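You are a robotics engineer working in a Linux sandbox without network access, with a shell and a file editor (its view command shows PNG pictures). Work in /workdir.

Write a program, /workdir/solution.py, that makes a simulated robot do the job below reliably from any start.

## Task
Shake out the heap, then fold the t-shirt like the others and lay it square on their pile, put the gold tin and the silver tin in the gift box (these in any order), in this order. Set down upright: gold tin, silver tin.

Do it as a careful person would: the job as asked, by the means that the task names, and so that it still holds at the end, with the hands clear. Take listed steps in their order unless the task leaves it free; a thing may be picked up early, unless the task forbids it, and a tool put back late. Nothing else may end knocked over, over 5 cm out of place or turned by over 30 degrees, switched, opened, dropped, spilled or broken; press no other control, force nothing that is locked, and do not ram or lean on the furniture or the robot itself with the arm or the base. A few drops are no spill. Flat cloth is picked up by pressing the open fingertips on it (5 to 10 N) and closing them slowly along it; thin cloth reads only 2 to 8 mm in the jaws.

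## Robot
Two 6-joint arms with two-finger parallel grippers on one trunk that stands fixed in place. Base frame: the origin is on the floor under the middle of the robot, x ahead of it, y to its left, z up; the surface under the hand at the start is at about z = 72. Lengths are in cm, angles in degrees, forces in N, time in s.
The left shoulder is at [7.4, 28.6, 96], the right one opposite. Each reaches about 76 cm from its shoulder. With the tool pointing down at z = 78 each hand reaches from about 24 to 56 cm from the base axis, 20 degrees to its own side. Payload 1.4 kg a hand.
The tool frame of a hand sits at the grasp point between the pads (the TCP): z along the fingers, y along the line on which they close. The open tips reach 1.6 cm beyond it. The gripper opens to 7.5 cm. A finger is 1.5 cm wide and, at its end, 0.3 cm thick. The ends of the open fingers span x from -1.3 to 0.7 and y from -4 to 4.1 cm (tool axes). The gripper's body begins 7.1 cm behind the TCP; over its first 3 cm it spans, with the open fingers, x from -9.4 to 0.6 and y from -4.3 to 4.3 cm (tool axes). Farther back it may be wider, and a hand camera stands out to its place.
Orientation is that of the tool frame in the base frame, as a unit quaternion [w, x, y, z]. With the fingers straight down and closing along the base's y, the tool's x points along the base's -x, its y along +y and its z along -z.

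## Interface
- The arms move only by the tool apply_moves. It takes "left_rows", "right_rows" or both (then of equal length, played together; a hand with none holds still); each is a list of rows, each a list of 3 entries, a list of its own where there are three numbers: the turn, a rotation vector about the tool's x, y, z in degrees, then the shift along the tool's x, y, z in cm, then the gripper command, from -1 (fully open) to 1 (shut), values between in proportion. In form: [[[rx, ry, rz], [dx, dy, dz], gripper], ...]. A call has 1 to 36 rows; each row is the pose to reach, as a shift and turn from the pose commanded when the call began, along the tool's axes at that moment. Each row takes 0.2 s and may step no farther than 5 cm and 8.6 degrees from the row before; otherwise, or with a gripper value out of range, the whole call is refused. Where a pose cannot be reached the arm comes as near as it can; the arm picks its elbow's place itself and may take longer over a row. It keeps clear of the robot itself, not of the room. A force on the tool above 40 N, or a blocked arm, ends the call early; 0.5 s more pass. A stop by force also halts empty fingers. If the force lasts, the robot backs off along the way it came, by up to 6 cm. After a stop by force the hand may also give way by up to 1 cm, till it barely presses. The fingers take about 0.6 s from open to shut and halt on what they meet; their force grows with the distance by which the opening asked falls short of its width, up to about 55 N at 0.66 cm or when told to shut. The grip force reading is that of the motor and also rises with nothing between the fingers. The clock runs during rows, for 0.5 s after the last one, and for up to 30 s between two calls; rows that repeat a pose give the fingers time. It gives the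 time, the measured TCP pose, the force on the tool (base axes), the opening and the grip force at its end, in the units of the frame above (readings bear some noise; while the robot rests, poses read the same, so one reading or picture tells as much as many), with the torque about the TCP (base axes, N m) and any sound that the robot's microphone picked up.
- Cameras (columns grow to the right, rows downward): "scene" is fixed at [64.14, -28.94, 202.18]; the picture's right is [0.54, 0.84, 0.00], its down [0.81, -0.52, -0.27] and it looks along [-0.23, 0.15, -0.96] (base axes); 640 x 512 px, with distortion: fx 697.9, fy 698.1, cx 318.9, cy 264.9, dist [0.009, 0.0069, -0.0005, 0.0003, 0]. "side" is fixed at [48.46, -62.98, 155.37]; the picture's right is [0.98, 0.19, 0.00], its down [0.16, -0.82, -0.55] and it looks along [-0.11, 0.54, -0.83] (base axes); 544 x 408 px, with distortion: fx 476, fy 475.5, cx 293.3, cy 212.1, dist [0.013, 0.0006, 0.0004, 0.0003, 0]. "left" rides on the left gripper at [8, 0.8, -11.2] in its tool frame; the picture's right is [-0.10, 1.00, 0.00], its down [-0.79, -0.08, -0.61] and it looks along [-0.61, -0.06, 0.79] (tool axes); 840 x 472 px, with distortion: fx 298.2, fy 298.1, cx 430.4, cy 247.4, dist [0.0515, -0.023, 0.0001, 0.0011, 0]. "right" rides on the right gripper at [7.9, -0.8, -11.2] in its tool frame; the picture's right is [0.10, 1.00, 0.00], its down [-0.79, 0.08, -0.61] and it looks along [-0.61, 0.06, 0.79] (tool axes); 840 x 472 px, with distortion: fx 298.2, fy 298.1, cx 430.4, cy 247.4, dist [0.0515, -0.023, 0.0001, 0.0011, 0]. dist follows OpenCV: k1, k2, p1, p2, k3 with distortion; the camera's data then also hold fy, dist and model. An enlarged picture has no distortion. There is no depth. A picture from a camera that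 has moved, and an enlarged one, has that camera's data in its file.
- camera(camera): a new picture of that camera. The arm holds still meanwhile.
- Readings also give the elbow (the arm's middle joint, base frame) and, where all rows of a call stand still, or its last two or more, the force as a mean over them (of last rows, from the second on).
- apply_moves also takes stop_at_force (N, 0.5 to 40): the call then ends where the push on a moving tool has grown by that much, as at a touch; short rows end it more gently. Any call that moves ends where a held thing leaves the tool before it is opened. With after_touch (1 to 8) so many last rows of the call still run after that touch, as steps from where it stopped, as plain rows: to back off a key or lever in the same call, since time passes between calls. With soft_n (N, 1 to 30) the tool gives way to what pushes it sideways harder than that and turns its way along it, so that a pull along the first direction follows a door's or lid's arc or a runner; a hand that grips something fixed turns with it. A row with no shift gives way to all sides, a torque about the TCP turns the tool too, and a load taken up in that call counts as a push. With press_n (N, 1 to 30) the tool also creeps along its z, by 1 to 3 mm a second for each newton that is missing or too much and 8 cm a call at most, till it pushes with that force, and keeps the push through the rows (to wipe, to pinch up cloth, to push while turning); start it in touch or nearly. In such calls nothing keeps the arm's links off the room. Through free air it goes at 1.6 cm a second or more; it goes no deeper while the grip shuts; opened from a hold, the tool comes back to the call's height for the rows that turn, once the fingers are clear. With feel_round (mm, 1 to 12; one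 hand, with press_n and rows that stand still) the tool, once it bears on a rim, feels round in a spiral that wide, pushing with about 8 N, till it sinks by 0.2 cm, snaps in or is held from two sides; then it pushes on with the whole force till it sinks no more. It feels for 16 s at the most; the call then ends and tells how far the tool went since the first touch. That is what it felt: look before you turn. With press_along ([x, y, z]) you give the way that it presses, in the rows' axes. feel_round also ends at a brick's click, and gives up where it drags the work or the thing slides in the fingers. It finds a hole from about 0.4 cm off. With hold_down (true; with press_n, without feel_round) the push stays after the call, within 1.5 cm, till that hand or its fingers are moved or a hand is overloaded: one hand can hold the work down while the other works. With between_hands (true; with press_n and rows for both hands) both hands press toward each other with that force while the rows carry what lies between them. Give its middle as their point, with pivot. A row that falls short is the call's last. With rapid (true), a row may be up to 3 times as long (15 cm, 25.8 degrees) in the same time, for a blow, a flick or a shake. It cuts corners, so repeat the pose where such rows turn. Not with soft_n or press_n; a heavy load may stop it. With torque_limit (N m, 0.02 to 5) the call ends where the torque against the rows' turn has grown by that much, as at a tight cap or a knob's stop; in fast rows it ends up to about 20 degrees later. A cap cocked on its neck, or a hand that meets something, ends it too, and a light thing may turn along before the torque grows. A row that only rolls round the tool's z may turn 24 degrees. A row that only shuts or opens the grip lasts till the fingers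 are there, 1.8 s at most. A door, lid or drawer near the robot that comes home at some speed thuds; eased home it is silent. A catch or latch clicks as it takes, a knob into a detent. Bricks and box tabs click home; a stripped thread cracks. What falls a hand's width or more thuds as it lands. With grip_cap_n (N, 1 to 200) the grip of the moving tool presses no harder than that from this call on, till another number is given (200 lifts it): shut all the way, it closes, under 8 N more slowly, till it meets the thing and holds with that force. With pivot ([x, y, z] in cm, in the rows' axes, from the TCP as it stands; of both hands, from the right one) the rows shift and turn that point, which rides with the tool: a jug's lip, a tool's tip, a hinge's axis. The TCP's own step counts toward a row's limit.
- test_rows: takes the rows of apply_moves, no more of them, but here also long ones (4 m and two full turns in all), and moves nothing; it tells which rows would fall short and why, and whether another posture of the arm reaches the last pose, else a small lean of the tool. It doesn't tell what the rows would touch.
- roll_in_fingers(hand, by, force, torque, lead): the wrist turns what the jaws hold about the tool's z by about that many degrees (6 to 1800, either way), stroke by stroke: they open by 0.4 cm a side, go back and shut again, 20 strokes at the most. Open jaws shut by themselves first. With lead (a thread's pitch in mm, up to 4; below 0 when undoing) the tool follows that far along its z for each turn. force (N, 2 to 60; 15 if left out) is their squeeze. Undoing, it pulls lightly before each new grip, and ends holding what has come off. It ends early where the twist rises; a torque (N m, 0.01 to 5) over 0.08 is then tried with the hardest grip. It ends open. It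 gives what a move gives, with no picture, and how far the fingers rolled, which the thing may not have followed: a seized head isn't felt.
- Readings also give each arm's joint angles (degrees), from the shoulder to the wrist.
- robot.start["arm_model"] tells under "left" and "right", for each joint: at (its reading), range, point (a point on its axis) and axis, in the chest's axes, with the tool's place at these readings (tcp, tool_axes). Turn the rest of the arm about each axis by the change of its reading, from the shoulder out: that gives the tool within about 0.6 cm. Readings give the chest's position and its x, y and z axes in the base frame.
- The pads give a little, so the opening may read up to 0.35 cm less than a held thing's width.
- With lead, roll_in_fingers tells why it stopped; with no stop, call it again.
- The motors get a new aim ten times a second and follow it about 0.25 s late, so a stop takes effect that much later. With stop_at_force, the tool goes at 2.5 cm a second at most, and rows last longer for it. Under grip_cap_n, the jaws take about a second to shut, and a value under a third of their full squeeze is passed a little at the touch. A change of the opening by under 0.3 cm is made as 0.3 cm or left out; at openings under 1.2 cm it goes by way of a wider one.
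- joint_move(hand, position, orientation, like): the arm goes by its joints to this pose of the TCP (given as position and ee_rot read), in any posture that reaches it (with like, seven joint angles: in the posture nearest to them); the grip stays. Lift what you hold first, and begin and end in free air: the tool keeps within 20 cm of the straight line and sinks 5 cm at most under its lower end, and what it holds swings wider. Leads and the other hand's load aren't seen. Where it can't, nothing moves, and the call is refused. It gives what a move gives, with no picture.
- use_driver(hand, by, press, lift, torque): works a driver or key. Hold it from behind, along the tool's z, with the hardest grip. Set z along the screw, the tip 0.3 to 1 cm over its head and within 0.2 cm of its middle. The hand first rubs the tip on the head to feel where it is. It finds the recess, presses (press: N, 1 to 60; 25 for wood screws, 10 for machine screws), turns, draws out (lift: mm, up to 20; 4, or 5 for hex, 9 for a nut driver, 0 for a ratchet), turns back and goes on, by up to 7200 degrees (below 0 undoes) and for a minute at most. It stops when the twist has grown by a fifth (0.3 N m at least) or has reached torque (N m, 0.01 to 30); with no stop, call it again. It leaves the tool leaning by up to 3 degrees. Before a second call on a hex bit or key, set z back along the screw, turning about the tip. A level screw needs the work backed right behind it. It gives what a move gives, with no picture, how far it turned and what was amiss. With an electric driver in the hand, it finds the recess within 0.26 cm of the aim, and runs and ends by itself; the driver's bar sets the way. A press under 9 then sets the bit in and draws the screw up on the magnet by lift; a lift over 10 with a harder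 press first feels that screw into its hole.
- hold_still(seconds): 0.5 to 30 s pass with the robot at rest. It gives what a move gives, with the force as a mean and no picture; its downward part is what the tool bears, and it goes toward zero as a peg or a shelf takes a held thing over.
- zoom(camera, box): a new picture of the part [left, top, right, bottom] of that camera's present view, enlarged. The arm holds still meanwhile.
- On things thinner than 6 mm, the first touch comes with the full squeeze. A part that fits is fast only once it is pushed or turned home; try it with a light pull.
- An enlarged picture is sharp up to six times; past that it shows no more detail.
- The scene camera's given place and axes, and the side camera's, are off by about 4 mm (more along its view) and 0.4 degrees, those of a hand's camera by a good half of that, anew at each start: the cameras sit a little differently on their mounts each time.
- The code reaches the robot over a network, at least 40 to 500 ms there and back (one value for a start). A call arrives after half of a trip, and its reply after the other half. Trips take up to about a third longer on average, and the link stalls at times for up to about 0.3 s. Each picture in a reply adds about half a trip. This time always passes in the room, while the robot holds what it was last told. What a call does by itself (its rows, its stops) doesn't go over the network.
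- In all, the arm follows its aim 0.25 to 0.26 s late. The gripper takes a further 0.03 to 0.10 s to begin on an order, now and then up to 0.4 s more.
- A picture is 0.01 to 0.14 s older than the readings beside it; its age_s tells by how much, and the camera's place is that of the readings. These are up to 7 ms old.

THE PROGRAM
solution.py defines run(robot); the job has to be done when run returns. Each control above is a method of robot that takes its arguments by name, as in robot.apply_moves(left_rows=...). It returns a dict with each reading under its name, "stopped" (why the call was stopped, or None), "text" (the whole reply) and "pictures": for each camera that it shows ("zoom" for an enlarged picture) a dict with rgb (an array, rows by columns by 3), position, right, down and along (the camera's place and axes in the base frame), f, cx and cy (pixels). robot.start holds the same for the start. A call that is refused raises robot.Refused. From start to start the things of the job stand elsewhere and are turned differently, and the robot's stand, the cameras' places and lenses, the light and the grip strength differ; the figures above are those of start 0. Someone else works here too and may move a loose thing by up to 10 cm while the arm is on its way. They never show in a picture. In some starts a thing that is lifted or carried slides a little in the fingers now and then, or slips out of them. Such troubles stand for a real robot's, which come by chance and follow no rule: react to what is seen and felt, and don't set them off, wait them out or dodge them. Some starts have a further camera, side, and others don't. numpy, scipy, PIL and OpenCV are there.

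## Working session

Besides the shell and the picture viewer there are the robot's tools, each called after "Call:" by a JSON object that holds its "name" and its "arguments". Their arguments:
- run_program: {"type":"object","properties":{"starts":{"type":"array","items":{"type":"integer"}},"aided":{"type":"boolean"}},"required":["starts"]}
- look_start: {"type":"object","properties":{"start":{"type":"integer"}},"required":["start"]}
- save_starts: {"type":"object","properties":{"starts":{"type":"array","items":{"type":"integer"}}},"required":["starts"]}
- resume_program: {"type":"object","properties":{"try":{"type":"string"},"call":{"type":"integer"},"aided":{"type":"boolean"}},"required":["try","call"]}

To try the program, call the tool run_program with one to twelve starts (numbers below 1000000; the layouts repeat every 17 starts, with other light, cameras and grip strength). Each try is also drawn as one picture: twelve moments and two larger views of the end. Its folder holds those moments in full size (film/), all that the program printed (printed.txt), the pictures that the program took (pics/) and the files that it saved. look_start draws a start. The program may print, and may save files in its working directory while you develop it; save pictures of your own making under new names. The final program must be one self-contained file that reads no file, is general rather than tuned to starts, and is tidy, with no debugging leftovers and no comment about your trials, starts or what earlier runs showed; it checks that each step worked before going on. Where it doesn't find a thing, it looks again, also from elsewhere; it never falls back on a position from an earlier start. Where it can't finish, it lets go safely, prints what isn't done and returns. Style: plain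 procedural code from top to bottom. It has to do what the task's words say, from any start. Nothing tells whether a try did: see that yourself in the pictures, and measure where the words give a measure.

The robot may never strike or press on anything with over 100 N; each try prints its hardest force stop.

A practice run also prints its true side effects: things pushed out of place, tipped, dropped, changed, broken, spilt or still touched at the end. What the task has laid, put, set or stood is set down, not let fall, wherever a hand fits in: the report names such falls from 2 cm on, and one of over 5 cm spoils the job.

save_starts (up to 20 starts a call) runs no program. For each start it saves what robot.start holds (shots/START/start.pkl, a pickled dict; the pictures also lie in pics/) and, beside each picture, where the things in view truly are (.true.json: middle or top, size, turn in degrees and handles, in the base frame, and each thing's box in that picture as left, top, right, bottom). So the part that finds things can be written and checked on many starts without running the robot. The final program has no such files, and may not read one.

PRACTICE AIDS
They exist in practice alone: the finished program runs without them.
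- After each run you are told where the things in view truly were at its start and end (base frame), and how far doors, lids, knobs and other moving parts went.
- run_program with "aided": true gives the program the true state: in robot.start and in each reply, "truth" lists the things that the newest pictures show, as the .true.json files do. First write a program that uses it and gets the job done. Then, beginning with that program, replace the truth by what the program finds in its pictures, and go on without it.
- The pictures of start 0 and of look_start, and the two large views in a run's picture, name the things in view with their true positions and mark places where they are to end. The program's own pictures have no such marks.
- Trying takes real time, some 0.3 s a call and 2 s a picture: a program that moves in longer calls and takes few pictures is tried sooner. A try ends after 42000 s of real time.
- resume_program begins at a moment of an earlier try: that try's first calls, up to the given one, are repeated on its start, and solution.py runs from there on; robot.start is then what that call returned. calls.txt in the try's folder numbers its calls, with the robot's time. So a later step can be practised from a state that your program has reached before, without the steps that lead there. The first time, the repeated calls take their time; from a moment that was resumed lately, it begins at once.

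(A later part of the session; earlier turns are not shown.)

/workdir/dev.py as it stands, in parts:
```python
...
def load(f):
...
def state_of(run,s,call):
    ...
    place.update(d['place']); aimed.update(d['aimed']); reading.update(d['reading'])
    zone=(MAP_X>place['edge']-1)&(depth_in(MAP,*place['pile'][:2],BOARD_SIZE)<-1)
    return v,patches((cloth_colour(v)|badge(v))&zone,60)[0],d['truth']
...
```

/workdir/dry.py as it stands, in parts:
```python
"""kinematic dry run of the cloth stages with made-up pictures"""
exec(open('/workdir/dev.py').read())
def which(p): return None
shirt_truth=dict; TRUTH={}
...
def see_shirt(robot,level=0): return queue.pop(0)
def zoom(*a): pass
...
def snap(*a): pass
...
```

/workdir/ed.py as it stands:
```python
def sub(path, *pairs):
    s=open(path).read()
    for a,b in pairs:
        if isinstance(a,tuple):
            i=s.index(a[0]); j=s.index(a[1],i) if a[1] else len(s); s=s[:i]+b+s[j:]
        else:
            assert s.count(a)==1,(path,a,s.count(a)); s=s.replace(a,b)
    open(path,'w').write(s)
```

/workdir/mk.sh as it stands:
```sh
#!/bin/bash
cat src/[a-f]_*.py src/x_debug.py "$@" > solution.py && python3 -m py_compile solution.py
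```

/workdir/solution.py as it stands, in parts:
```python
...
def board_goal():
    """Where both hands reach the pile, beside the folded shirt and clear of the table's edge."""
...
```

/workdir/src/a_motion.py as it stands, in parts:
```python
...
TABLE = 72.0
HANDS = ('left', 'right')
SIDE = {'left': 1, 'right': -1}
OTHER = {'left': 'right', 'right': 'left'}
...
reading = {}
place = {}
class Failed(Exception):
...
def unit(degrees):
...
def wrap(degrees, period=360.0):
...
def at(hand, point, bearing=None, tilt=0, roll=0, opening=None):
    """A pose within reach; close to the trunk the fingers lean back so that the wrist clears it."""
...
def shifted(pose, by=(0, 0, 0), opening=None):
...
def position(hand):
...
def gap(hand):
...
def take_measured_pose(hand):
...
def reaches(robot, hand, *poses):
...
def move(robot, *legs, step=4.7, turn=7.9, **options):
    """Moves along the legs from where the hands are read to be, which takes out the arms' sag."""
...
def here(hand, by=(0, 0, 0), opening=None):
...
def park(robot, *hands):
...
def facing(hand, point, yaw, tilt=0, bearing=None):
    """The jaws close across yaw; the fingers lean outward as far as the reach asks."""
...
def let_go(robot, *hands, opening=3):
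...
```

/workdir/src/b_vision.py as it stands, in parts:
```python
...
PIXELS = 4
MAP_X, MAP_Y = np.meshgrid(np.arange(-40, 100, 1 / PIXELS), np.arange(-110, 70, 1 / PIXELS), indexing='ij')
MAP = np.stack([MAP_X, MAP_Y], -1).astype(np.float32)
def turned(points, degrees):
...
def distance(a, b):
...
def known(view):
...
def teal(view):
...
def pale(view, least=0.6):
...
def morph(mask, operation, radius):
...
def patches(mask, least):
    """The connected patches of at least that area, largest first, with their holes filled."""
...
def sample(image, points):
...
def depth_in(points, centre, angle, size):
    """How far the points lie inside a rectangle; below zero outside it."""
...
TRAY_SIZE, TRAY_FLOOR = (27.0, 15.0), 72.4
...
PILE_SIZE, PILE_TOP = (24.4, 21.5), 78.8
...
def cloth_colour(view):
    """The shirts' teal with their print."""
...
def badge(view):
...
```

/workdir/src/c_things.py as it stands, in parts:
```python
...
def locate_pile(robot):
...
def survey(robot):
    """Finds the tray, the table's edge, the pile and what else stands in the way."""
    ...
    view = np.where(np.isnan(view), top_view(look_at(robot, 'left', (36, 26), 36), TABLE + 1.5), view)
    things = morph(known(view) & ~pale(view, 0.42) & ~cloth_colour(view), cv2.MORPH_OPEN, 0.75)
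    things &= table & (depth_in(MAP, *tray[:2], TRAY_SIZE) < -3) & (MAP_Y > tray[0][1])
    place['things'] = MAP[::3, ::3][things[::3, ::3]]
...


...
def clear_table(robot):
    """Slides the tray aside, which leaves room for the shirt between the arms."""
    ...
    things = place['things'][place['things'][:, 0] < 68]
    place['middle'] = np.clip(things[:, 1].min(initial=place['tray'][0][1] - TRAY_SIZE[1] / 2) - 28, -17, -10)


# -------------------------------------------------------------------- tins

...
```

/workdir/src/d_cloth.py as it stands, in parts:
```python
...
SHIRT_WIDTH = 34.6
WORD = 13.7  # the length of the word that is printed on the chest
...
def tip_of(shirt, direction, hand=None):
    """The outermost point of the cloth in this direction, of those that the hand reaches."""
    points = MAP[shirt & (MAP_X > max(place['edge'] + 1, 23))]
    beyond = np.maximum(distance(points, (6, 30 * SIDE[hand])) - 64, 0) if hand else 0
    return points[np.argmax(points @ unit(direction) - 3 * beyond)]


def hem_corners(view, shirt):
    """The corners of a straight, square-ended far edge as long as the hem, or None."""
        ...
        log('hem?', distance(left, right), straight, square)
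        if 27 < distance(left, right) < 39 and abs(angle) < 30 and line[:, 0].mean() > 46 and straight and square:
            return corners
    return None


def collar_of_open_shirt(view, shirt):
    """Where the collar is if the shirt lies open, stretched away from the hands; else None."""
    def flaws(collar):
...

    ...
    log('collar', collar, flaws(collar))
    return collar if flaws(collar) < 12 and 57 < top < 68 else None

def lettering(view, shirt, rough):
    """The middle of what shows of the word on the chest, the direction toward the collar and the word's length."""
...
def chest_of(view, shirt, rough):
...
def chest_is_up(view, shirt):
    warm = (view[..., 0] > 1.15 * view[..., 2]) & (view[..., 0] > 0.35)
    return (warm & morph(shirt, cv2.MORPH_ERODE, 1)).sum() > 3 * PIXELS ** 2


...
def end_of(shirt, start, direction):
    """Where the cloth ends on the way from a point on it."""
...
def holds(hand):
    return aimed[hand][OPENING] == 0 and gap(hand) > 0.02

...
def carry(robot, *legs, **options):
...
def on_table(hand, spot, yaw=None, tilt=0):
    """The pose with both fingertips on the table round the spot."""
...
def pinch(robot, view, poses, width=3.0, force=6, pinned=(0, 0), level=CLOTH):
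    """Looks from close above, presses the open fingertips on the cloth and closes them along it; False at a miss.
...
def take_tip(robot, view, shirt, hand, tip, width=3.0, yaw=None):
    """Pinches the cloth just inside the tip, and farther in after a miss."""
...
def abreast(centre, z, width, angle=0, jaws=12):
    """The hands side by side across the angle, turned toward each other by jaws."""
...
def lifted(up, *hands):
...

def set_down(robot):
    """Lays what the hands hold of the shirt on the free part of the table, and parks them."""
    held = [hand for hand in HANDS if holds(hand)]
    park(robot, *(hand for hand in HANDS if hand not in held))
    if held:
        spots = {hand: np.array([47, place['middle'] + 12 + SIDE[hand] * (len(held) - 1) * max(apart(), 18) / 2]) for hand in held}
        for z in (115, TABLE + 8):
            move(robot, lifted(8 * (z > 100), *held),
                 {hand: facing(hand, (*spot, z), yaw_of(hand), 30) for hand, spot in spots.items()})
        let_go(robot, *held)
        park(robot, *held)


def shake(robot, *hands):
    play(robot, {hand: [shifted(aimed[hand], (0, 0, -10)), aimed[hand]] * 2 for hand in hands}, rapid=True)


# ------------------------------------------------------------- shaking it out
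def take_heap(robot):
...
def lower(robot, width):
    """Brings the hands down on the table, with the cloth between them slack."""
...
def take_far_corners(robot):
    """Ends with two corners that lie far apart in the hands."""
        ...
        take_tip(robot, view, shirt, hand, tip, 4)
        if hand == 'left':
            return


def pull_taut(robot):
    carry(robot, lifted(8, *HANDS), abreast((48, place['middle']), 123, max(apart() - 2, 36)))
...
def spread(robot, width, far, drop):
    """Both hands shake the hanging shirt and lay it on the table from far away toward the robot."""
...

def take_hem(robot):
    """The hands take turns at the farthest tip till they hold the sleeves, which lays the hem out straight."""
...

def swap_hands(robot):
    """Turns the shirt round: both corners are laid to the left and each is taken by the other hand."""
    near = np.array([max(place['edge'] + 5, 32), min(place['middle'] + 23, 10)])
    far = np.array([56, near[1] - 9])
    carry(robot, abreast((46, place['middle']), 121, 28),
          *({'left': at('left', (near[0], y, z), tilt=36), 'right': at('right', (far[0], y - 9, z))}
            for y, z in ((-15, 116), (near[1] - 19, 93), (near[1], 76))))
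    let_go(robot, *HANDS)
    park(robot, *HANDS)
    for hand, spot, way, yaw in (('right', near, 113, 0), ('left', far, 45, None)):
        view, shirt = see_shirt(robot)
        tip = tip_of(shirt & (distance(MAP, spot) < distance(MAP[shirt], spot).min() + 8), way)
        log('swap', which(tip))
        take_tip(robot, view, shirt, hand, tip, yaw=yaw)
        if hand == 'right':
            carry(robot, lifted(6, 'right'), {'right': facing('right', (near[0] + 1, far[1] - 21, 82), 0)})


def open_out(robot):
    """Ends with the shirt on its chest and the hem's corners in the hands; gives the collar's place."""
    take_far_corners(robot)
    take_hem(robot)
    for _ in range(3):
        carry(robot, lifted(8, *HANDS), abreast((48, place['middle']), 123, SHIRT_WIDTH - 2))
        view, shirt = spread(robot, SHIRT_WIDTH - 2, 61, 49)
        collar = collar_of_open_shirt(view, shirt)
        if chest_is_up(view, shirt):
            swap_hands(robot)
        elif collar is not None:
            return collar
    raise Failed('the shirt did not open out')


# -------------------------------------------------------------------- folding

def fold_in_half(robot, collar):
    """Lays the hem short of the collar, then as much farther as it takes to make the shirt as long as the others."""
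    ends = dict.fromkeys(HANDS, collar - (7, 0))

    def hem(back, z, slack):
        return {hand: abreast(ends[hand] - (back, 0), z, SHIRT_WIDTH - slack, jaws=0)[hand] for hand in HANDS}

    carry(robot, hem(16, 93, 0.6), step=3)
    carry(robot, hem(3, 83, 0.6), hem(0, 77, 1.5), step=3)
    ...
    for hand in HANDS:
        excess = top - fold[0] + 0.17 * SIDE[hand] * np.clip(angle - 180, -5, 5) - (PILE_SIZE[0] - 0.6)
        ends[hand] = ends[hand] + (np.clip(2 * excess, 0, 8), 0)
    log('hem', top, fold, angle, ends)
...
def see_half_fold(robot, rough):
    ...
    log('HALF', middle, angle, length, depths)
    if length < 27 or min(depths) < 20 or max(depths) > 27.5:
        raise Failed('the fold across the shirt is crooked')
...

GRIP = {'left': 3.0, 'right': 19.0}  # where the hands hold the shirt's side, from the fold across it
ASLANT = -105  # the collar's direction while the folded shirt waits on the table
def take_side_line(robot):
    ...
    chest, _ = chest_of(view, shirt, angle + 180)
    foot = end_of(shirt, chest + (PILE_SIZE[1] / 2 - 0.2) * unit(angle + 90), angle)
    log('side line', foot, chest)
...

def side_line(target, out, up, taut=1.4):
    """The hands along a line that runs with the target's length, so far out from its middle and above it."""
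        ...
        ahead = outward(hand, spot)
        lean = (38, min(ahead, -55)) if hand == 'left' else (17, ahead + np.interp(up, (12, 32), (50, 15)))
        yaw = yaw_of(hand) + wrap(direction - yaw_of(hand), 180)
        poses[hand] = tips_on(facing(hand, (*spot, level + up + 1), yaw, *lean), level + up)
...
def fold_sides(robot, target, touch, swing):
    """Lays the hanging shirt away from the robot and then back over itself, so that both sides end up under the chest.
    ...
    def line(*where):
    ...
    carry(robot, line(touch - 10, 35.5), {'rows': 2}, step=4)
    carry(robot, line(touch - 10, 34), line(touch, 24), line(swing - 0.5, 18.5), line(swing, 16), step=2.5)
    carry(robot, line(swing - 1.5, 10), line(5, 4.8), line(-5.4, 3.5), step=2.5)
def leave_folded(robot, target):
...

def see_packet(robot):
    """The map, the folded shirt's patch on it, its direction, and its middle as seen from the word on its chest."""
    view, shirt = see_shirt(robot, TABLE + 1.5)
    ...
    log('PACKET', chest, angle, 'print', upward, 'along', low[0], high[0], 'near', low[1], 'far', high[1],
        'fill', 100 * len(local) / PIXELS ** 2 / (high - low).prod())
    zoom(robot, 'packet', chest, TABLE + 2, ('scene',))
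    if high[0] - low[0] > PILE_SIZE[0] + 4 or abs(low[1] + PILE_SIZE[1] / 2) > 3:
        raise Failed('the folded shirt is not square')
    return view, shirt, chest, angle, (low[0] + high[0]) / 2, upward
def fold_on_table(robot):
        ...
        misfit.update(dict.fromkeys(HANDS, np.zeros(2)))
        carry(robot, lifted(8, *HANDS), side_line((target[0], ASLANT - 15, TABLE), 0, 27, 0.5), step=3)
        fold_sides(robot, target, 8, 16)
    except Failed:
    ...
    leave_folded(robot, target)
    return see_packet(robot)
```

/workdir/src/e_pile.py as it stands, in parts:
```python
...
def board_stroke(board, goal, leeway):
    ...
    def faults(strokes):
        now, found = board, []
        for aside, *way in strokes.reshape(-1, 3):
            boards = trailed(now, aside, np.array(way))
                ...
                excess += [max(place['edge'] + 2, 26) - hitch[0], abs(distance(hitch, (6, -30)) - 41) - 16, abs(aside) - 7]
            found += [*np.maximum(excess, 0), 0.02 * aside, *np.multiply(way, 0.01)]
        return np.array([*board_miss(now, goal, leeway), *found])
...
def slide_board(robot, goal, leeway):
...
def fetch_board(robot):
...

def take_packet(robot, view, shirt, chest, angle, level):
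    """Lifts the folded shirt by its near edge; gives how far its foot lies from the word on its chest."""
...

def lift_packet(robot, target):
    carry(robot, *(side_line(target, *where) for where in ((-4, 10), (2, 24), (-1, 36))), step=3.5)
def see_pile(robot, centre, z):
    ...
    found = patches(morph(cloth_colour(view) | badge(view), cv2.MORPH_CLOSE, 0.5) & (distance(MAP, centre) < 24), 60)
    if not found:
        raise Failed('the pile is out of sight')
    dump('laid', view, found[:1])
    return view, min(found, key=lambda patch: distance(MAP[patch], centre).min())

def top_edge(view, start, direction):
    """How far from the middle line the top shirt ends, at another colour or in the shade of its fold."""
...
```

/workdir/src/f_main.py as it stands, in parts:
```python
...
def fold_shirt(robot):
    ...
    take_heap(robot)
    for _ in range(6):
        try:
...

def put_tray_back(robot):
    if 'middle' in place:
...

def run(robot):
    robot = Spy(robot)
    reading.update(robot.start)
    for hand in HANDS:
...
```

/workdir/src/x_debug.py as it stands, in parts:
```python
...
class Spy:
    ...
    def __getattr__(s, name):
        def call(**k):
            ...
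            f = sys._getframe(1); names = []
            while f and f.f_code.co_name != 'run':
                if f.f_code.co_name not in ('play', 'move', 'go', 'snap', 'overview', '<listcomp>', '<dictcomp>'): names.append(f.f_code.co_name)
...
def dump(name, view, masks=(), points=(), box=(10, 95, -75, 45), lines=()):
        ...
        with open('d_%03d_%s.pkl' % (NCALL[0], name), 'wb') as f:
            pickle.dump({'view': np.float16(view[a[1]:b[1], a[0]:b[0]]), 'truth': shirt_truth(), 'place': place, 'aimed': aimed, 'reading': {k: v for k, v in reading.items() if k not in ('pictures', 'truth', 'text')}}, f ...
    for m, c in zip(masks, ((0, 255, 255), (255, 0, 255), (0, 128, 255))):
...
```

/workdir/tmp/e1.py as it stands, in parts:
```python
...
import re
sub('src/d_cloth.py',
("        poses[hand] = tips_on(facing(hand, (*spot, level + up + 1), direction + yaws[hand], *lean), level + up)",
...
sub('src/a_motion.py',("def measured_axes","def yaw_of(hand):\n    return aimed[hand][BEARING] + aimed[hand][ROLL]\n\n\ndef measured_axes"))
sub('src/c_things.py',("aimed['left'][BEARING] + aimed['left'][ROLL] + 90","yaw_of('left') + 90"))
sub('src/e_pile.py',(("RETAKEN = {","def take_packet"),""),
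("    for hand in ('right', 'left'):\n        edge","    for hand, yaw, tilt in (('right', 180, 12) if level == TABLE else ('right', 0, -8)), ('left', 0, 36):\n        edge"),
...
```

```bash
cd /workdir; cat > tmp/e.py <<'E'
from ed import sub
sub('src/e_pile.py',
("for aside, *way in strokes.reshape(-1, 3):","for number, (aside, *way) in enumerate(strokes.reshape(-1, 3)):"),
("np.multiply(way, 0.01)]","np.multiply(way, 0.005 + 0.005 * number)]"),
(("def take_packet","def lift_packet"),'''def take_packet(robot, view, shirt, chest, angle):
    """Lifts the folded shirt by its near edge; gives how far its foot lies from the word on its chest."""
    foot = np.mean([(end_of(shirt, chest - aside * unit(angle + 90), angle + 180) - chest) @ unit(angle) for aside in (4, 7)])
    for hand, yaw in (('right', angle + 168), ('left', angle)):
        edge = end_of(shirt, chest + (foot + GRIP[hand]) * unit(angle), angle - 90)
        inward = unit(angle + 90 + wrap(yaw - angle, 180))
        if not any(pinch(robot, view, {hand: on_table(hand, edge + depth * inward, yaw, 19)}, 6.5, 7, inward, TABLE + 1.5)
                   for depth in (0.8, 2.5)):
            raise Failed('the fingers did not catch the folded shirt')
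    lift_packet(robot, (chest + (foot + PILE_SIZE[0] / 2) * unit(angle), angle, TABLE))
    return foot


'''),
(("def top_edge",None),'''def top_edges(view, centre, direction, side):
    """How far the top shirt's side lies beyond the pile's, at the foot and at the collar; 0 where an arm hides it.

    The shirt ends at another colour or in the shade of its fold.
    """
    steps = np.arange(7.25, 20, 0.25)
    beyond = []
    for start in centre + np.outer((-8, 5), unit(direction)):
        rays = sample(view, start + turned(np.dstack(np.meshgrid(steps, np.arange(-1.5, 1.6, 0.5))), direction + side))
        light = np.median(np.append(view[teal(view) & (distance(MAP, start) < 9), 1], 0))
        end = np.argmax((teal(rays).mean(0) < 0.5) | (rays[..., 1].mean(0) < 0.87 * light) | (steps == steps[-1]))
        hidden = known(rays[:, end]).mean() < 0.5
        beyond.append(max(steps[end] - PILE_SIZE[1] / 2, 0 if hidden else -9))
    return np.array(beyond)


def fold_onto_pile(robot, centre, direction, wanted, foot, skew):
    """Folds the hanging shirt on the pile, looks before letting go, and lifts and lays it again till it fits."""
    shift, turn, touch, swing = np.zeros(2), 0, 3.2, 11.5
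    for tries_left in (3, 2, 1, 0):
        target = (wanted + shift + (foot + PILE_SIZE[0] / 2) * unit(direction), direction + turn, PILE_TOP)
        fold_sides(robot, target, touch, swing)
        view, shirt = see_pile(robot, centre, PILE_TOP + 1.5)
        zoom(robot, 'held', centre, PILE_TOP, ('scene',))
        chest, upward, length = lettering(view, shirt, direction)
        off = (chest + (length - WORD) / 2 * unit(upward + 90) - wanted) * (length > 7)
        askew = (upward - skew - direction) * (length > 7)
        wide = top_edges(view, centre, direction, 90)
        log('HELD', turned(off, -direction), askew, wide, 'by', shift, turn, touch, swing)
        if not tries_left or (abs(turned(off, -direction)).max() < 1.2 and abs(askew) < 6.5 and abs(wide - 0.6).max() < 1.5):
            return target
        lift_packet(robot, target)
        wide = np.clip(wide - 0.6 - off @ unit(direction + 90), -2, 2)
        shift, turn = shift - 0.8 * np.clip(off, -3, 3), turn - 0.5 * np.clip(askew, -12, 12)
        touch, swing = np.clip(touch - 1.2 * wide[1], 0, 7), np.clip(swing - wide[0], 9, 14.5)


def lay_on_pile(robot):
    view, top = see_pile(robot, place['pile'][0], PILE_TOP)
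    chest, direction = chest_of(view, top & (depth_in(MAP, *place['pile'], PILE_SIZE) > -1), place['pile'][1])
    centre = chest + turned((3.5, -0.4), direction)
    log('pile', centre, direction, place['pile'])
    view, shirt, chest, angle, middle, upward = see_packet(robot)
    skew, wanted = upward - angle, centre - middle * unit(direction)
    foot = take_packet(robot, view, shirt, chest, angle)
    place['on the pile'] = True
    leave_folded(robot, fold_onto_pile(robot, centre, direction, wanted, foot, skew))
    view, shirt = see_pile(robot, centre, PILE_TOP + 1.5)
    zoom(robot, 'laid', centre, PILE_TOP)
    log('TRUE', shirt_truth(), [(t['centre'][:2], t['yaw']) for k, t in TRUTH.items() if 'folded' in k])
    chest, upward = chest_of(view, shirt, direction)
    sides = np.array([top_edges(view, centre, direction, side) for side in (-90, 90)])
    out = -depth_in(MAP[shirt & teal(view)], centre, direction, PILE_SIZE).min()
    log('ONPILE', turned(chest - wanted, -direction), upward - skew - direction, 'out', out, sides.ravel(), 'crease', creases(view, chest, upward))
    if (out > 1.6 or sides.min() < -2.6 or sides.sum(0).max() < -2.4 or distance(chest, wanted) > 2.2
            or abs(upward - skew - direction) > 9 or creases(view, chest, upward) > 6):
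        raise Failed('the shirt does not lie neat on the pile')


def take_off_pile(robot):
    """Lifts a shirt that came out badly off the pile and lays it on the table."""
    spot = place['pile'][0]
    view, _ = see_pile(robot, spot, PILE_TOP + 1.5)
    if not any(pinch(robot, view, {'right': shifted(on_table('right', spot), (0, 0, PILE_TOP - TABLE + up))}, 4, 5,
                     level=PILE_TOP + 1.5) for up in (1.2, 0.3)):
        raise Failed('the shirt does not lie neat on the pile')
    set_down(robot)
'''))
sub('src/d_cloth.py',
('''    points = MAP[shirt & (MAP_X > max(place['edge'] + 1, 23))]
''','''    points = MAP[shirt & place['free']]
    if not len(points):
        raise Failed('no part of the shirt lies free')
'''),
('''        if 27 < distance(left, right) < 39 and abs(angle) < 30 and line[:, 0].mean() > 46 and straight and square:
''','''        plain = not chest_is_up(view, shirt & (MAP_X > line[:, 0].mean() - 16))
        if 27 < distance(left, right) < 39 and abs(angle) < 30 and line[:, 0].mean() > 46 and straight and square and plain:
'''),
('''    if not found:
        raise Failed('the chest is not on top')
''','''    if not found:
        return np.zeros(2), rough, 0
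'''),
("sum() > 3 * PIXELS ** 2\n","""sum() > PIXELS ** 2


def creases(view, chest, upward):
    \"\"\"The area of the dark creases round the word on the chest.\"\"\"
    light = view[teal(view) & (depth_in(MAP, chest, upward, (13, 13)) > 0), 1]
    return (light < 0.78 * np.median(light)).sum() / PIXELS ** 2
"""),
("gap(hand) > 0.02","gap(hand) > 0.06"),
(("def set_down","def shake"),'''def set_down(robot):
    """Lays what the hands hold of the shirt on the free part of the table, and parks them."""
    if all(map(holds, HANDS)):
        move(robot, {'left': here('left', opening=4), 'rows': 2}, {'left': here('left', (0, 6, 6))})
    park(robot, *(hand for hand in HANDS if not holds(hand)))
    for hand in filter(holds, HANDS):
        spot = (47, place['middle'] + 10)
        for _ in range(3):
            if move(robot, lifted(8, hand), {hand: at(hand, (spot[0], position(hand)[1], 132))},
                    {hand: at(hand, (*spot, 125))}, {hand: at(hand, (*spot, TABLE + 7))}):
                break
        let_go(robot, hand)
        park(robot, hand)
        place['on the pile'] = False


'''),
(("def take_hem","# -------------------------------------------------------------------- folding"),'''def swap_hands(robot):
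    """Turns the shirt round: both sleeves are laid to the left and each is taken by the other hand."""
    near = np.array([max(place['edge'] + 5, 32), min(place['middle'] + 22, 10)])
    far = np.array([56, near[1] - 9])
    carry(robot, abreast((46, place['middle']), 121, 28),
          *({'left': at('left', (near[0], y, z), tilt=32), 'right': at('right', (far[0], y - 9, z))}
            for y, z in ((-18, 116), (near[1] - 19, 93), (near[1], 76))))
    let_go(robot, *HANDS)
    park(robot, *HANDS)
    for hand, spot, way, yaw in (('right', near, 113, 0), ('left', far, 45, None)):
        view, shirt = see_shirt(robot)
        tip = tip_of(shirt & (distance(MAP, spot) < distance(MAP[shirt], spot).min() + 8), way)
        log('swap', which(tip))
        take_tip(robot, view, shirt, hand, tip, yaw=yaw)
        if hand == 'right':
            carry(robot, lifted(6, 'right'), {'right': facing('right', (near[0] + 1, far[1] - 21, 82), 0)})


def take_hem(robot):
    """The hands take turns at the farthest tip till they hold the sleeves, which lays the hem out straight.

    The hem is taken once it lies with the chest up.
    """
    hand, tips, swaps = None, 0, 0
    while tips < 4 and swaps < 4:
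        width = pull_taut(robot)
        view, shirt = spread(robot, width, np.clip(place['edge'] + 35, 61, 67), 41)
        corners, tip = hem_corners(view, shirt), tip_of(shirt, 0)
        if corners and not chest_is_up(view, shirt):
            swap_hands(robot)
            hand, swaps = None, swaps + 1
            continue
        lower(robot, width)
        hand = OTHER[hand] if hand else min(HANDS, key=lambda hand: distance(tip, position(hand)))
        if not corners and not reaches(robot, hand, on_table(hand, tip - (4, SIDE[hand]))):
            hand = OTHER[hand]
        for hand, tip in (corners or {hand: tip_of(shirt, 0, hand)}).items():
            log('take', hand, which(tip))
            let_go(robot, hand)
            take_tip(robot, view, shirt, hand, tip)
        if corners:
            return
        tips += 1
    raise Failed('the hem was not found')


def open_out(robot):
    """Ends with the shirt on its chest and the hem's corners in the hands; gives the collar's place."""
    take_far_corners(robot)
    take_hem(robot)
    for _ in range(3):
        carry(robot, lifted(8, *HANDS), abreast((48, place['middle']), 123, SHIRT_WIDTH - 2))
        view, shirt = spread(robot, SHIRT_WIDTH - 2, np.clip(place['edge'] + 28, 58, 61), 49)
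        collar = collar_of_open_shirt(view, shirt)
        if collar is not None and not chest_is_up(view, shirt):
            return collar
    raise Failed('the shirt did not open out')


'''),
("flaws(collar) < 12 and 57 < top < 68","flaws(collar) < 12 and max(54, place['edge'] + 23) < top < 67"),
("collar - (7, 0))","collar - (4, 0))"),
("- (PILE_SIZE[0] - 0.6)","- (PILE_SIZE[0] - 2.8)"),
("np.clip(2 * excess, 0, 8)","np.clip(2 * excess, 0, 7)"),
("hem(16, 93, 0.6)","hem(18, 93, 0.6)"),
("min(depths) < 20 or","min(depths) < 19 or"),
("'right': 19.0}","'right': 18.3}"),
("(PILE_SIZE[1] / 2 - 0.2) * unit(angle + 90)","(PILE_SIZE[1] / 2 + 0.4) * unit(angle + 90)"),
("def side_line(target, out, up, taut=1.4):","def side_line(target, out, up, taut=2.4):"),
('''        lean = (38, min(ahead, -55)) if hand == 'left' else (17, ahead + np.interp(up, (12, 32), (50, 15)))
''','''        if hand == 'left':
            lean = (np.interp(level + up, (TABLE + 4, PILE_TOP + 2), (19, 36)), min(ahead, -55))
        else:
            lean = (20, ahead + np.interp(up, (12, 32), (50, 15)))
'''),
("line(swing - 0.5, 18.5), line(swing, 16), step","line(swing - 0.5, 18.5), line(swing, 16.5), step"),
("    if high[0] - low[0] > PILE_SIZE[0] + 4 or abs(low[1] + PILE_SIZE[1] / 2) > 3:\n",
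 "    if abs(high[0] - low[0] - PILE_SIZE[0]) > 2.6 or abs(low[1] + PILE_SIZE[1] / 2) > 3 or creases(view, chest, upward) > 8:\n"),
("'fill', 100 * len(local) / PIXELS ** 2 / (high - low).prod())","'fill', 100 * len(local) / PIXELS ** 2 / (high - low).prod(), 'crease', creases(view, chest, upward))"),
("fold_sides(robot, target, 8, 16)","fold_sides(robot, target, 11, 17)"),
("    return see_packet(robot)\n","    see_packet(robot)\n"),
)
sub('src/c_things.py',
("    things = morph(known(view) & ~pale(view, 0.42) & ~cloth_colour(view), cv2.MORPH_OPEN, 0.75)\n",
 "    striking = (view.mean(-1) < 0.42) | (view.min(-1) < 0.6 * view.max(-1))\n    things = morph(striking & ~cloth_colour(view), cv2.MORPH_OPEN, 0.75)\n"),
("- 28, -17, -10)\n","""- 28, -17, -10)
    place['free'] = ((MAP_X > max(place['edge'] + 1, 23)) & (MAP_Y < place['middle'] + 28)
                     & (depth_in(MAP, *place['tray'][:2], TRAY_SIZE) < -1))
"""))
sub('src/f_main.py',
(("    for _ in range(6):","def put_tray_back"),'''    for tries_left in range(7, -1, -1):
        try:
            fold_on_table(robot)
            fetch_board(robot)
            lay_on_pile(robot)
            return
        except Failed as trouble:
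            log('TROUBLE', str(trouble))
            if not tries_left:
                raise
        if distance(place['pile'][0], place.get('pile home', place['pile'])[0]) > 5:
            set_down(robot)
            if place.get('on the pile'):
                take_off_pile(robot)
            put_board_back(robot)


'''),
("def run(robot):\n    robot = Spy(robot)\n","def run(robot):\n"))
open('src/x_debug.py','a').write('''
_run = run
def run(robot):
    try: _run(Spy(robot))
    except TimeoutError: print('TIME')
''')
sub('src/x_debug.py',("f.f_code.co_name != 'run'","f.f_code.co_name not in ('run', '_run')"),("'place': place,","'place': {k: v for k, v in place.items() if k != 'free'},"))
sub('dev.py',("    zone=(MAP_X","    place['free']=MAP_X>max(place['edge']+1,23)\n    zone=(MAP_X"))
E
PYTHONPATH=. python3 tmp/e.py; ./mk.sh; python3 undef.py; cat > tmp/cr.py <<'E'
import sys; sys.path.insert(0,'/workdir')
from dev import *
for s,c,r in ((0,127,-105),(9,155,-105),(10,310,-105),(12,138,-105),(15,113,-105),(8,126,-105),(8,253,-105),(7,339,-105),(0,228,-70),(15,223,-70),(9,223,-70)):
    try: v,sh,t=state_of('048',s,c)
    except IndexError:
        f=max(x for x in glob.glob(f'/workdir/runs/048_start{s}/d_*.pkl') if int(x.split('d_')[-1][:3])<=c); d=pickle.load(open(f,'rb')); v=np.full((*MAP_X.shape,3),np.nan,np.float32); v[200:540,140:620]=d['view']; sh=patches(cloth_colour(v)|badge(v),60)[0]
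    ch,up,L=lettering(v,sh,r); light=v[teal(v)&(depth_in(MAP,ch,up,(13,13))>0),1]
    print(s,c,'L %.1f crease %.1f'%(L,creases(v,ch,up)),[(light<k*np.median(light)).sum()/16 for k in (.85,.9)])
for s in (0,4,7,8,9,10,11,12,13,15):
    d=pickle.load(open(glob.glob(f'runs/048_start{s}/d_*survey.pkl')[0],'rb')); view=np.full((*MAP_X.shape,3),np.nan,np.float32); view[200:540,140:620]=d['view']; pl=d['place']
    o=[]
    for lo in (.42,.36):
        th=morph(((view.mean(-1)<lo)|(view.min(-1)<0.6*view.max(-1)))&~cloth_colour(view),cv2.MORPH_OPEN,.75)&(MAP_X>pl['edge']+2)&(depth_in(MAP,*pl['tray'][:2],TRAY_SIZE)<-3)&(MAP_Y>pl['tray'][0][1])&(MAP_X<68)
        o.append(MAP[th][MAP[th][:,1].argmin()].round().tolist())
    print(s,pl['things'][:,1].min(),o,end=' | ')
E
python3 tmp/cr.py; cat dry.py | head -50
```

```text
unused local pressing {'wrist'}
unused {'resume', 'X', 'Y'}
0 127 L 13.5 crease 0.1 [np.float64(2.0625), np.float64(5.8125)]
9 155 L 11.4 crease 11.5 [np.float64(18.5), np.float64(27.0)]
10 310 L 11.5 crease 0.0 [np.float64(0.4375), np.float64(6.375)]
12 138 L 13.2 crease 1.3 [np.float64(3.125), np.float64(7.0)]
15 113 L 11.2 crease 0.0 [np.float64(1.75), np.float64(4.3125)]
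8 126 L 7.2 crease 9.3 [np.float64(17.0), np.float64(23.5)]
8 253 L 9.1 crease 0.0 [np.float64(0.0), np.float64(0.0)]
7 339 L 9.3 crease 0.1 [np.float64(1.4375), np.float64(10.5625)]
0 228 L 12.8 crease 0.0 [np.float64(0.0), np.float64(0.875)]
15 223 L 12.7 crease 0.0 [np.float64(0.0), np.float64(3.375)]
9 223 L 11.5 crease 9.6 [np.float64(14.125), np.float64(21.4375)]
0 18.25 [[44.0, 18.0], [44.0, 18.0]] | 4 13.0 [[38.0, 13.0], [37.0, 13.0]] | 7 18.25 [[43.0, 18.0], [43.0, 18.0]] | 8 12.25 [[42.0, 12.0], [42.0, 12.0]] | 9 28.0 [[35.0, 28.0], [34.0, 28.0]] | 10 22.75 [[44.0, 22.0], [44.0, 22.0]] | 11 12.25 [[48.0, 12.0], [48.0, 12.0]] | 12 17.5 [[32.0, 17.0], [32.0, 17.0]] | 13 12.25 [[44.0, 12.0], [44.0, 12.0]] | 15 22.75 [[43.0, 23.0], [43.0, 23.0]] | """kinematic dry run of the cloth stages with made-up pictures"""
exec(open('/workdir/dev.py').read())
def which(p): return None
shirt_truth=dict; TRUTH={}
class Fake:
    t=0
    def apply_moves(s,rapid=False,**k):
        import sys
        f=sys._getframe(1); names=[]
        while f:
            if f.f_code.co_name not in('play','move','go','carry'): names.append('%s:%d'%(f.f_code.co_name,f.f_lineno))
            f=f.f_back
        s.name=names[0]; r={'stopped':None,'text':''}
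        for h in HANDS:
            a=(np.zeros(3),Rotation.identity()); m=3 if rapid else 1
            for rv,d,g in k.get(h+'_rows',[]):
                b=(np.array(d),Rotation.from_rotvec(rv,degrees=True))
                assert np.linalg.norm(b[0]-a[0])<=5*m and np.degrees((a[1].inv()*b[1]).magnitude())<=8.6*m,(names,h)
                a=b
            q=Rotation.from_matrix(rotation(aimed[h])).as_quat()
            r[h+'_position']=aimed[h][:3].tolist(); r[h+'_ee_rot']=[q[3],*q[:3]]; r[h+'_grip_width']=max(.3,aimed[h][6]); r[h+'_ft_force']=[0,0,0]
        s.t+=.2*len(next(v for n,v in k.items() if n.endswith('rows')))+.8
        return r
_play=play
def play(robot,rows,**o):
    n=len(next(iter(rows.values()))); full={h:rows.get(h,[aimed[h].copy()]*n) for h in HANDS}
    ok=_play(robot,rows,**o)
    c=[clearance(l,r) for l,r in zip(full['left'],full['right'])]; k=int(np.argmin(c))
    if c[k]<2.5: print(robot.name,'CLEAR %.1f'%c[k],full['left'][k].round(),full['right'][k].round())
    for h in rows:
        m=[joint_margin(h,p) for p in rows[h]]; k=int(np.argmin(m))
        if m[k]<1.5: print(robot.name,'REACH',h,'%.1f'%m[k],rows[h][k].round())
    return ok
HALF=[(0,0.9),(3.3,0.7),(5.1,0),(6,1.2),(14,4.6),(26,11.6),(21,20.9),(17.3,20.5),(17.3,24)]
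def synth(collar,a,half=HALF,mark=True):
    P=np.array(half+[(-u,v) for u,v in half[::-1]]); P=turned(P[:,::-1],a)+collar
    m=cv2.fillPoly(np.zeros(MAP_X.shape,np.uint8),[np.int32((P-MAP[0,0])*PIXELS)[:,::-1]],1)>0
    v=np.where(m[...,None],(.15,.45,.45),1.).astype(np.float32)
    if mark: v[depth_in(MAP,collar+21.6*unit(a),a+45,(6,6))>0]=(.9,.7,.35)
    if mark: v[depth_in(MAP,collar+15.6*unit(a),a,(2.4,13.7))>0]=(.9,.9,.8)
    return v,m
queue=[]
def see_shirt(robot,level=0): return queue.pop(0)
def zoom(*a): pass
top_view=zoom
def measure_misfit(*a,**k): return np.zeros(2)
def snap(*a): pass
def reset(edge,middle):
    R=Fake(); place.update(edge=edge,middle=middle)
    for h in HANDS: aimed[h]=parked(h,7.5)
```

```bash
cd /workdir; sed -i 's/creases(view, chest, upward) > 8/creases(view, chest, upward) > 5/' src/d_cloth.py; sed -i 's/creases(view, chest, upward) > 6/creases(view, chest, upward) > 4/' src/e_pile.py; tail -n +50 dry.py
```

```text
    for h in HANDS: aimed[h]=parked(h,7.5)
    reading.update(R.apply_moves(left_rows=[]))
    return R
if __name__=='__main__':
  for edge,m in((33.7,-17),(18.7,-10),(28.5,-13)):
    print('---',edge,m); R=reset(edge,m)
    box=lambda c,a,s:(lambda k:(np.where(k[...,None],(.15,.45,.45),1.),k))(depth_in(MAP,c,a,s)>0)
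    queue[:]=[box((48,-38),0,(15,15)),box((44,m-3),0,(6,60))]
    take_heap(R); take_far_corners(R); queue[:]=[0]; spread(R,pull_taut(R),np.clip(edge+35,61,67),41)
    near=max(edge+7,31); carry(R,abreast((near-1,m),80,52),abreast((near,m),76,51))
    let_go(R,*HANDS); pinch(R,None,{h:on_table(h,np.array([57,m+15.5*SIDE[h]])) for h in HANDS})
    queue[:]=[0,box((46,m+7),-20,(27,24)),box((46,m+2),0,(24,24)),0]; up=lambda:carry(R,lifted(8,*HANDS),abreast((48,m),123,32.6)); up(); spread(R,32.6,61,49); swap_hands(R); up(); spread(R,32.6,61,49)
    open_out=lambda r:np.array([62,m])
    c=np.array((max(edge+14,44),m+12)); PK=[(0,0),(10.7,0),(10.7,24.4)]
    queue[:]=[synth(np.array([62,m]),180,mark=False)]*2+[synth(np.array([max(56.5,edge+24.5)+.5,m+4.5])-24*unit(20),20),synth(c+12.2*unit(ASLANT),ASLANT+180,PK)]
    fold_on_table(R); print('t',R.t)
  print(LOGS[-4:])
  for edge,m,pile in((33.7,-17,(56.3,-74.2,13)),(18.7,-10,(38.8,-77.5,-20)),(28.5,-17,(46,-82,0)),(23,-10,(46,-60,-21))):
    print('--- pile',edge,m); R=reset(edge,m); place['pile']=home=(np.array(pile[:2]),pile[2])
    find_board=lambda p,b,l=1:(l and print(' ',np.round(b[0]),round(b[1]),end=''),b)[1]; find_pile=lambda *a:None
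    hitch_depth=lambda *a:0
    slide_board(R,board_goal(),2); park(R,'right')
    c=np.array((max(edge+14,44),m+12)); queue[:]=[synth(c+12.2*unit(ASLANT),ASLANT+180,[(0,0),(10.7,0),(10.7,24.4)])]
    see_pile=lambda r,c,z:synth(place['pile'][0]+12.2*unit(place['pile'][1]),place['pile'][1]+180,PK)
    pk=see_packet(R); lay_on_pile(R,pk); take_packet(R,*pk[:4],TABLE); set_down(R); slide_board(R,home,2); print('t',R.t)
```

```bash
cd /workdir; cat > tmp/e.py <<'E'
from ed import sub
sub('dry.py',("place.update(edge=edge,middle=middle)","place.update(edge=edge,middle=middle,free=MAP_X>max(edge+1,23)); place.pop('pile home',0)"),
("slide_board(R,board_goal(),2); park(R,'right')","fetch_board(R)"),
("[(0,0),(10.7,0),(10.7,24.4)])]\n    see_pile","[(0,0),(10.7,0),(10.7,24.4)])]*2\n    see_pile"),
("lay_on_pile(R,pk); take_packet(R,*pk[:4],TABLE); set_down(R); slide_board(R,home,2)","lay_on_pile(R); take_packet(R,*pk[:4]); set_down(R); take_off_pile(R); put_board_back(R)"),
("open_out=lambda r:np.array([62,m])","open_out=lambda r:np.array([np.clip(edge+29,59,62),m])"))
E
PYTHONPATH=. python3 tmp/e.py; python3 dry.py 2>&1 | cut -c1-400
```

```text
--- 33.7 -17
fold_on_table:483 CLEAR 1.9 [ 52.   0.  91. -61.  34.  82.   0.] [ 40. -10.  92.  34.  21.   4.   0.]
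t 185.19999999999996
--- 18.7 -10
fold_on_table:483 CLEAR 2.1 [ 49.   7.  91. -61.  34.  82.   0.] [38. -3. 92. 38. 21. -0.  0.]
t 184.79999999999998
--- 28.5 -13
fold_on_table:483 CLEAR 2.0 [ 49.   4.  91. -61.  34.  82.   0.] [38. -6. 92. 37. 21.  1.  0.]
t 184.59999999999994
[('word', array([ 2.37855608, 13.64947878]), 200.02107573555034, 199.90577457680754), ('side line', array([53.17431874,  1.94972855]), array([ 49.09598164, -11.38557391])), ('word', array([ 2.38399545, 13.68825503]), -104.93536569941125, -105), ('PACKET', array([44.8713545 ,  2.26771289]), -104.93536569941125, 'print', -104.93536569941125, 'along', np.float64(-8.872675419355323), np.float64(15.942
--- pile 33.7 -17
  [ 56. -74.] 13  [ 54. -69.] 2  [ 52. -63.] -12  [ 51. -57.] -26  [ 51. -53.] -38  [ 50. -47.] -50  [ 47. -40.] -61  [ 47. -38.] -65set_down:210 CLEAR -2.8 [ 47.  -7. 111. -42.  63.   0.   0.] [ 44. -12. 110.  40.  30.  35.   0.]
let_go:273 CLEAR -0.9 [ 47.  -7.  89. -42.  26.   0.   3.] [ 44. -12. 110.  40.  30.  35.   0.]
park:255 CLEAR -0.9 [ 47.  -7.  89. -42.  26.   0.   3.] [ 44. -12. 110.  40.  30.  35.   0.]
  [ 47. -38.] -65  [ 49. -45.] -55  [ 50. -51.] -42  [ 51. -57.] -27  [ 53. -63.] -13  [ 51. -69.] 1  [ 55. -73.] 9t 302.20000000000005
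--- pile 18.7 -10
  [ 39. -78.] -20  [ 40. -71.] -33  [ 41. -64.] -45  [ 41. -56.] -56  [ 41. -46.] -61  [ 42. -38.] -69  [ 42. -32.] -74set_down:210 CLEAR -1.9 [ 47.   0. 107. -36.  48.   0.   0.] [ 41.  -5. 110.  51.  30.  24.   0.]
let_go:273 CLEAR -3.7 [ 47.   0.  89. -36.  16.   0.   3.] [ 41.  -5. 110.  51.  30.  24.   0.]
park:255 CLEAR -3.7 [ 47.   0.  89. -36.  16.   0.   3.] [ 41.  -5. 110.  51.  30.  24.   0.]
  [ 42. -32.] -74  [ 41. -41.] -68  [ 41. -50.] -60  [ 40. -58.] -51  [ 40. -66.] -40  [ 40. -73.] -29  [ 39. -76.] -22t 287.00000000000006
--- pile 28.5 -17
  [ 46 -82] 0  [ 45. -75.] -13  [ 44. -68.] -26  [ 43. -61.] -37  [ 42. -54.] -49  [ 41. -46.] -59  [ 42. -39.] -71set_down:210 CLEAR -1.1 [ 47.  -7. 107. -42.  57.   0.   0.] [ 41. -12. 110.  43.  28.  33.   0.]
let_go:273 CLEAR -0.8 [ 47.  -7.  89. -42.  26.   0.   3.] [ 41. -12. 110.  43.  28.  33.   0.]
park:255 CLEAR -0.8 [ 47.  -7.  89. -42.  26.   0.   3.] [ 41. -12. 110.  43.  28.  33.   0.]
  [ 42. -39.] -71  [ 42. -47.] -60  [ 42. -54.] -50  [ 43. -62.] -38  [ 44. -69.] -26  [ 45. -75.] -13  [ 46. -80.] -4t 287.6000000000001
--- pile 23 -10
  [ 46 -60] -21  [ 45. -53.] -33  [ 43. -47.] -44  [ 43. -41.] -56  [ 42. -33.] -67  [ 42. -31.] -71set_down:210 CLEAR -1.9 [ 47.   0. 107. -36.  48.   0.   0.] [ 41.  -5. 110.  51.  30.  24.   0.]
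let_go:273 CLEAR -3.7 [ 47.   0.  89. -36.  16.   0.   3.] [ 41.  -5. 110.  51.  30.  24.   0.]
park:255 CLEAR -3.7 [ 47.   0.  89. -36.  16.   0.   3.] [ 41.  -5. 110.  51.  30.  24.   0.]
  [ 42. -31.] -71  [ 43. -38.] -60  [ 42. -45.] -47  [ 43. -52.] -35  [ 45. -58.] -25t 245.00000000000003
```

```bash
cd /workdir; cat > tmp/e.py <<'E'
from ed import sub
sub('src/d_cloth.py',("{'left': here('left', (0, 6, 6))})","{'left': here('left', (0, 6, 6), 4)})"),
("0, 27, 0.5), step=3)","0, 27), step=3)"),("(19, 36), min","(19, 38), min"))
E
PYTHONPATH=. python3 tmp/e.py; python3 dry.py 2>&1 | grep -E 'CLEAR|REACH|Error' | cut -c1-200
cat > src/t1.py <<'E'
def run(robot):
    robot = Spy(robot); reading.update(robot.start)
    for hand in HANDS: take_measured_pose(hand)
    survey(robot)
    place['pile'] = locate_pile(robot); park(robot, 'right')
    clear_table(robot); take_heap(robot); set_down(robot)
    see_shirt(robot)
    attempt(robot, 'fetch', fetch_board); snap(robot, 'scene')
    log('TRUE', [(t['centre'][:2], t['yaw']) for k, t in TRUTH.items() if 'folded' in k or 'board' in k])
    attempt(robot, 'back', put_board_back)
E
./mk.sh src/t1.py
```

```text
fold_on_table:483 CLEAR 1.9 [ 52.   0.  91. -61.  34.  82.   0.] [ 40. -10.  92.  34.  21.   4.   0.]
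fold_on_table:483 CLEAR 2.1 [ 49.   7.  91. -61.  34.  82.   0.] [38. -3. 92. 38. 21. -0.  0.]
fold_on_table:483 CLEAR 2.0 [ 49.   4.  91. -61.  34.  82.   0.] [38. -6. 92. 37. 21.  1.  0.]
  [ 56. -74.] 13  [ 54. -69.] 2  [ 52. -63.] -12  [ 51. -57.] -26  [ 51. -53.] -38  [ 50. -47.] -50  [ 47. -40.] -61  [ 47. -38.] -65set_down:210 CLEAR -2.8 [ 47.  -7. 111. -42.  63.   0.   0.] [ 44. 
let_go:273 CLEAR -0.9 [ 47.  -7.  89. -42.  26.   0.   3.] [ 44. -12. 110.  40.  30.  35.   0.]
park:255 CLEAR -0.9 [ 47.  -7.  89. -42.  26.   0.   3.] [ 44. -12. 110.  40.  30.  35.   0.]
  [ 39. -78.] -20  [ 40. -71.] -33  [ 41. -64.] -45  [ 41. -56.] -56  [ 41. -46.] -61  [ 42. -38.] -69  [ 42. -32.] -74set_down:210 CLEAR -1.9 [ 47.   0. 107. -36.  48.   0.   0.] [ 41.  -5. 110.  51.
let_go:273 CLEAR -3.7 [ 47.   0.  89. -36.  16.   0.   3.] [ 41.  -5. 110.  51.  30.  24.   0.]
park:255 CLEAR -3.7 [ 47.   0.  89. -36.  16.   0.   3.] [ 41.  -5. 110.  51.  30.  24.   0.]
  [ 46 -82] 0  [ 45. -75.] -13  [ 44. -68.] -26  [ 43. -61.] -37  [ 42. -54.] -49  [ 41. -46.] -59  [ 42. -39.] -71set_down:210 CLEAR -1.1 [ 47.  -7. 107. -42.  57.   0.   0.] [ 41. -12. 110.  43.  28
let_go:273 CLEAR -0.8 [ 47.  -7.  89. -42.  26.   0.   3.] [ 41. -12. 110.  43.  28.  33.   0.]
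park:255 CLEAR -0.8 [ 47.  -7.  89. -42.  26.   0.   3.] [ 41. -12. 110.  43.  28.  33.   0.]
  [ 46 -60] -21  [ 45. -53.] -33  [ 43. -47.] -44  [ 43. -41.] -56  [ 42. -33.] -67  [ 42. -31.] -71set_down:210 CLEAR -1.9 [ 47.   0. 107. -36.  48.   0.   0.] [ 41.  -5. 110.  51.  30.  24.   0.]
let_go:273 CLEAR -3.7 [ 47.   0.  89. -36.  16.   0.   3.] [ 41.  -5. 110.  51.  30.  24.   0.]
park:255 CLEAR -3.7 [ 47.   0.  89. -36.  16.   0.   3.] [ 41.  -5. 110.  51.  30.  24.   0.]
Traceback (most recent call last):
  File "/workdir/tmp/e.py", line 2, in <module>
    sub('src/d_cloth.py',("{'left': here('left', (0, 6, 6))})","{'left': here('left', (0, 6, 6), 4)})"),
    ~~~^^^^^^^^^^^^^^^^^^^^^^^^^^^^^^^^^^^^^^^^^^^^^^^^^^^^^^^^^^^^^^^^^^^^^^^^^^^^^^^^^^^^^^^^^^^^^^^^^
    ("0, 27, 0.5), step=3)","0, 27), step=3)"),("(19, 36), min","(19, 38), min"))
    ^^^^^^^^^^^^^^^^^^^^^^^^^^^^^^^^^^^^^^^^^^^^^^^^^^^^^^^^^^^^^^^^^^^^^^^^^^^^^
  File "/workdir/ed.py", line 7, in sub
    assert s.count(a)==1,(path,a,s.count(a)); s=s.replace(a,b)
           ^^^^^^^^^^^^^
AssertionError: ('src/d_cloth.py', '(19, 36), min', 0)
```

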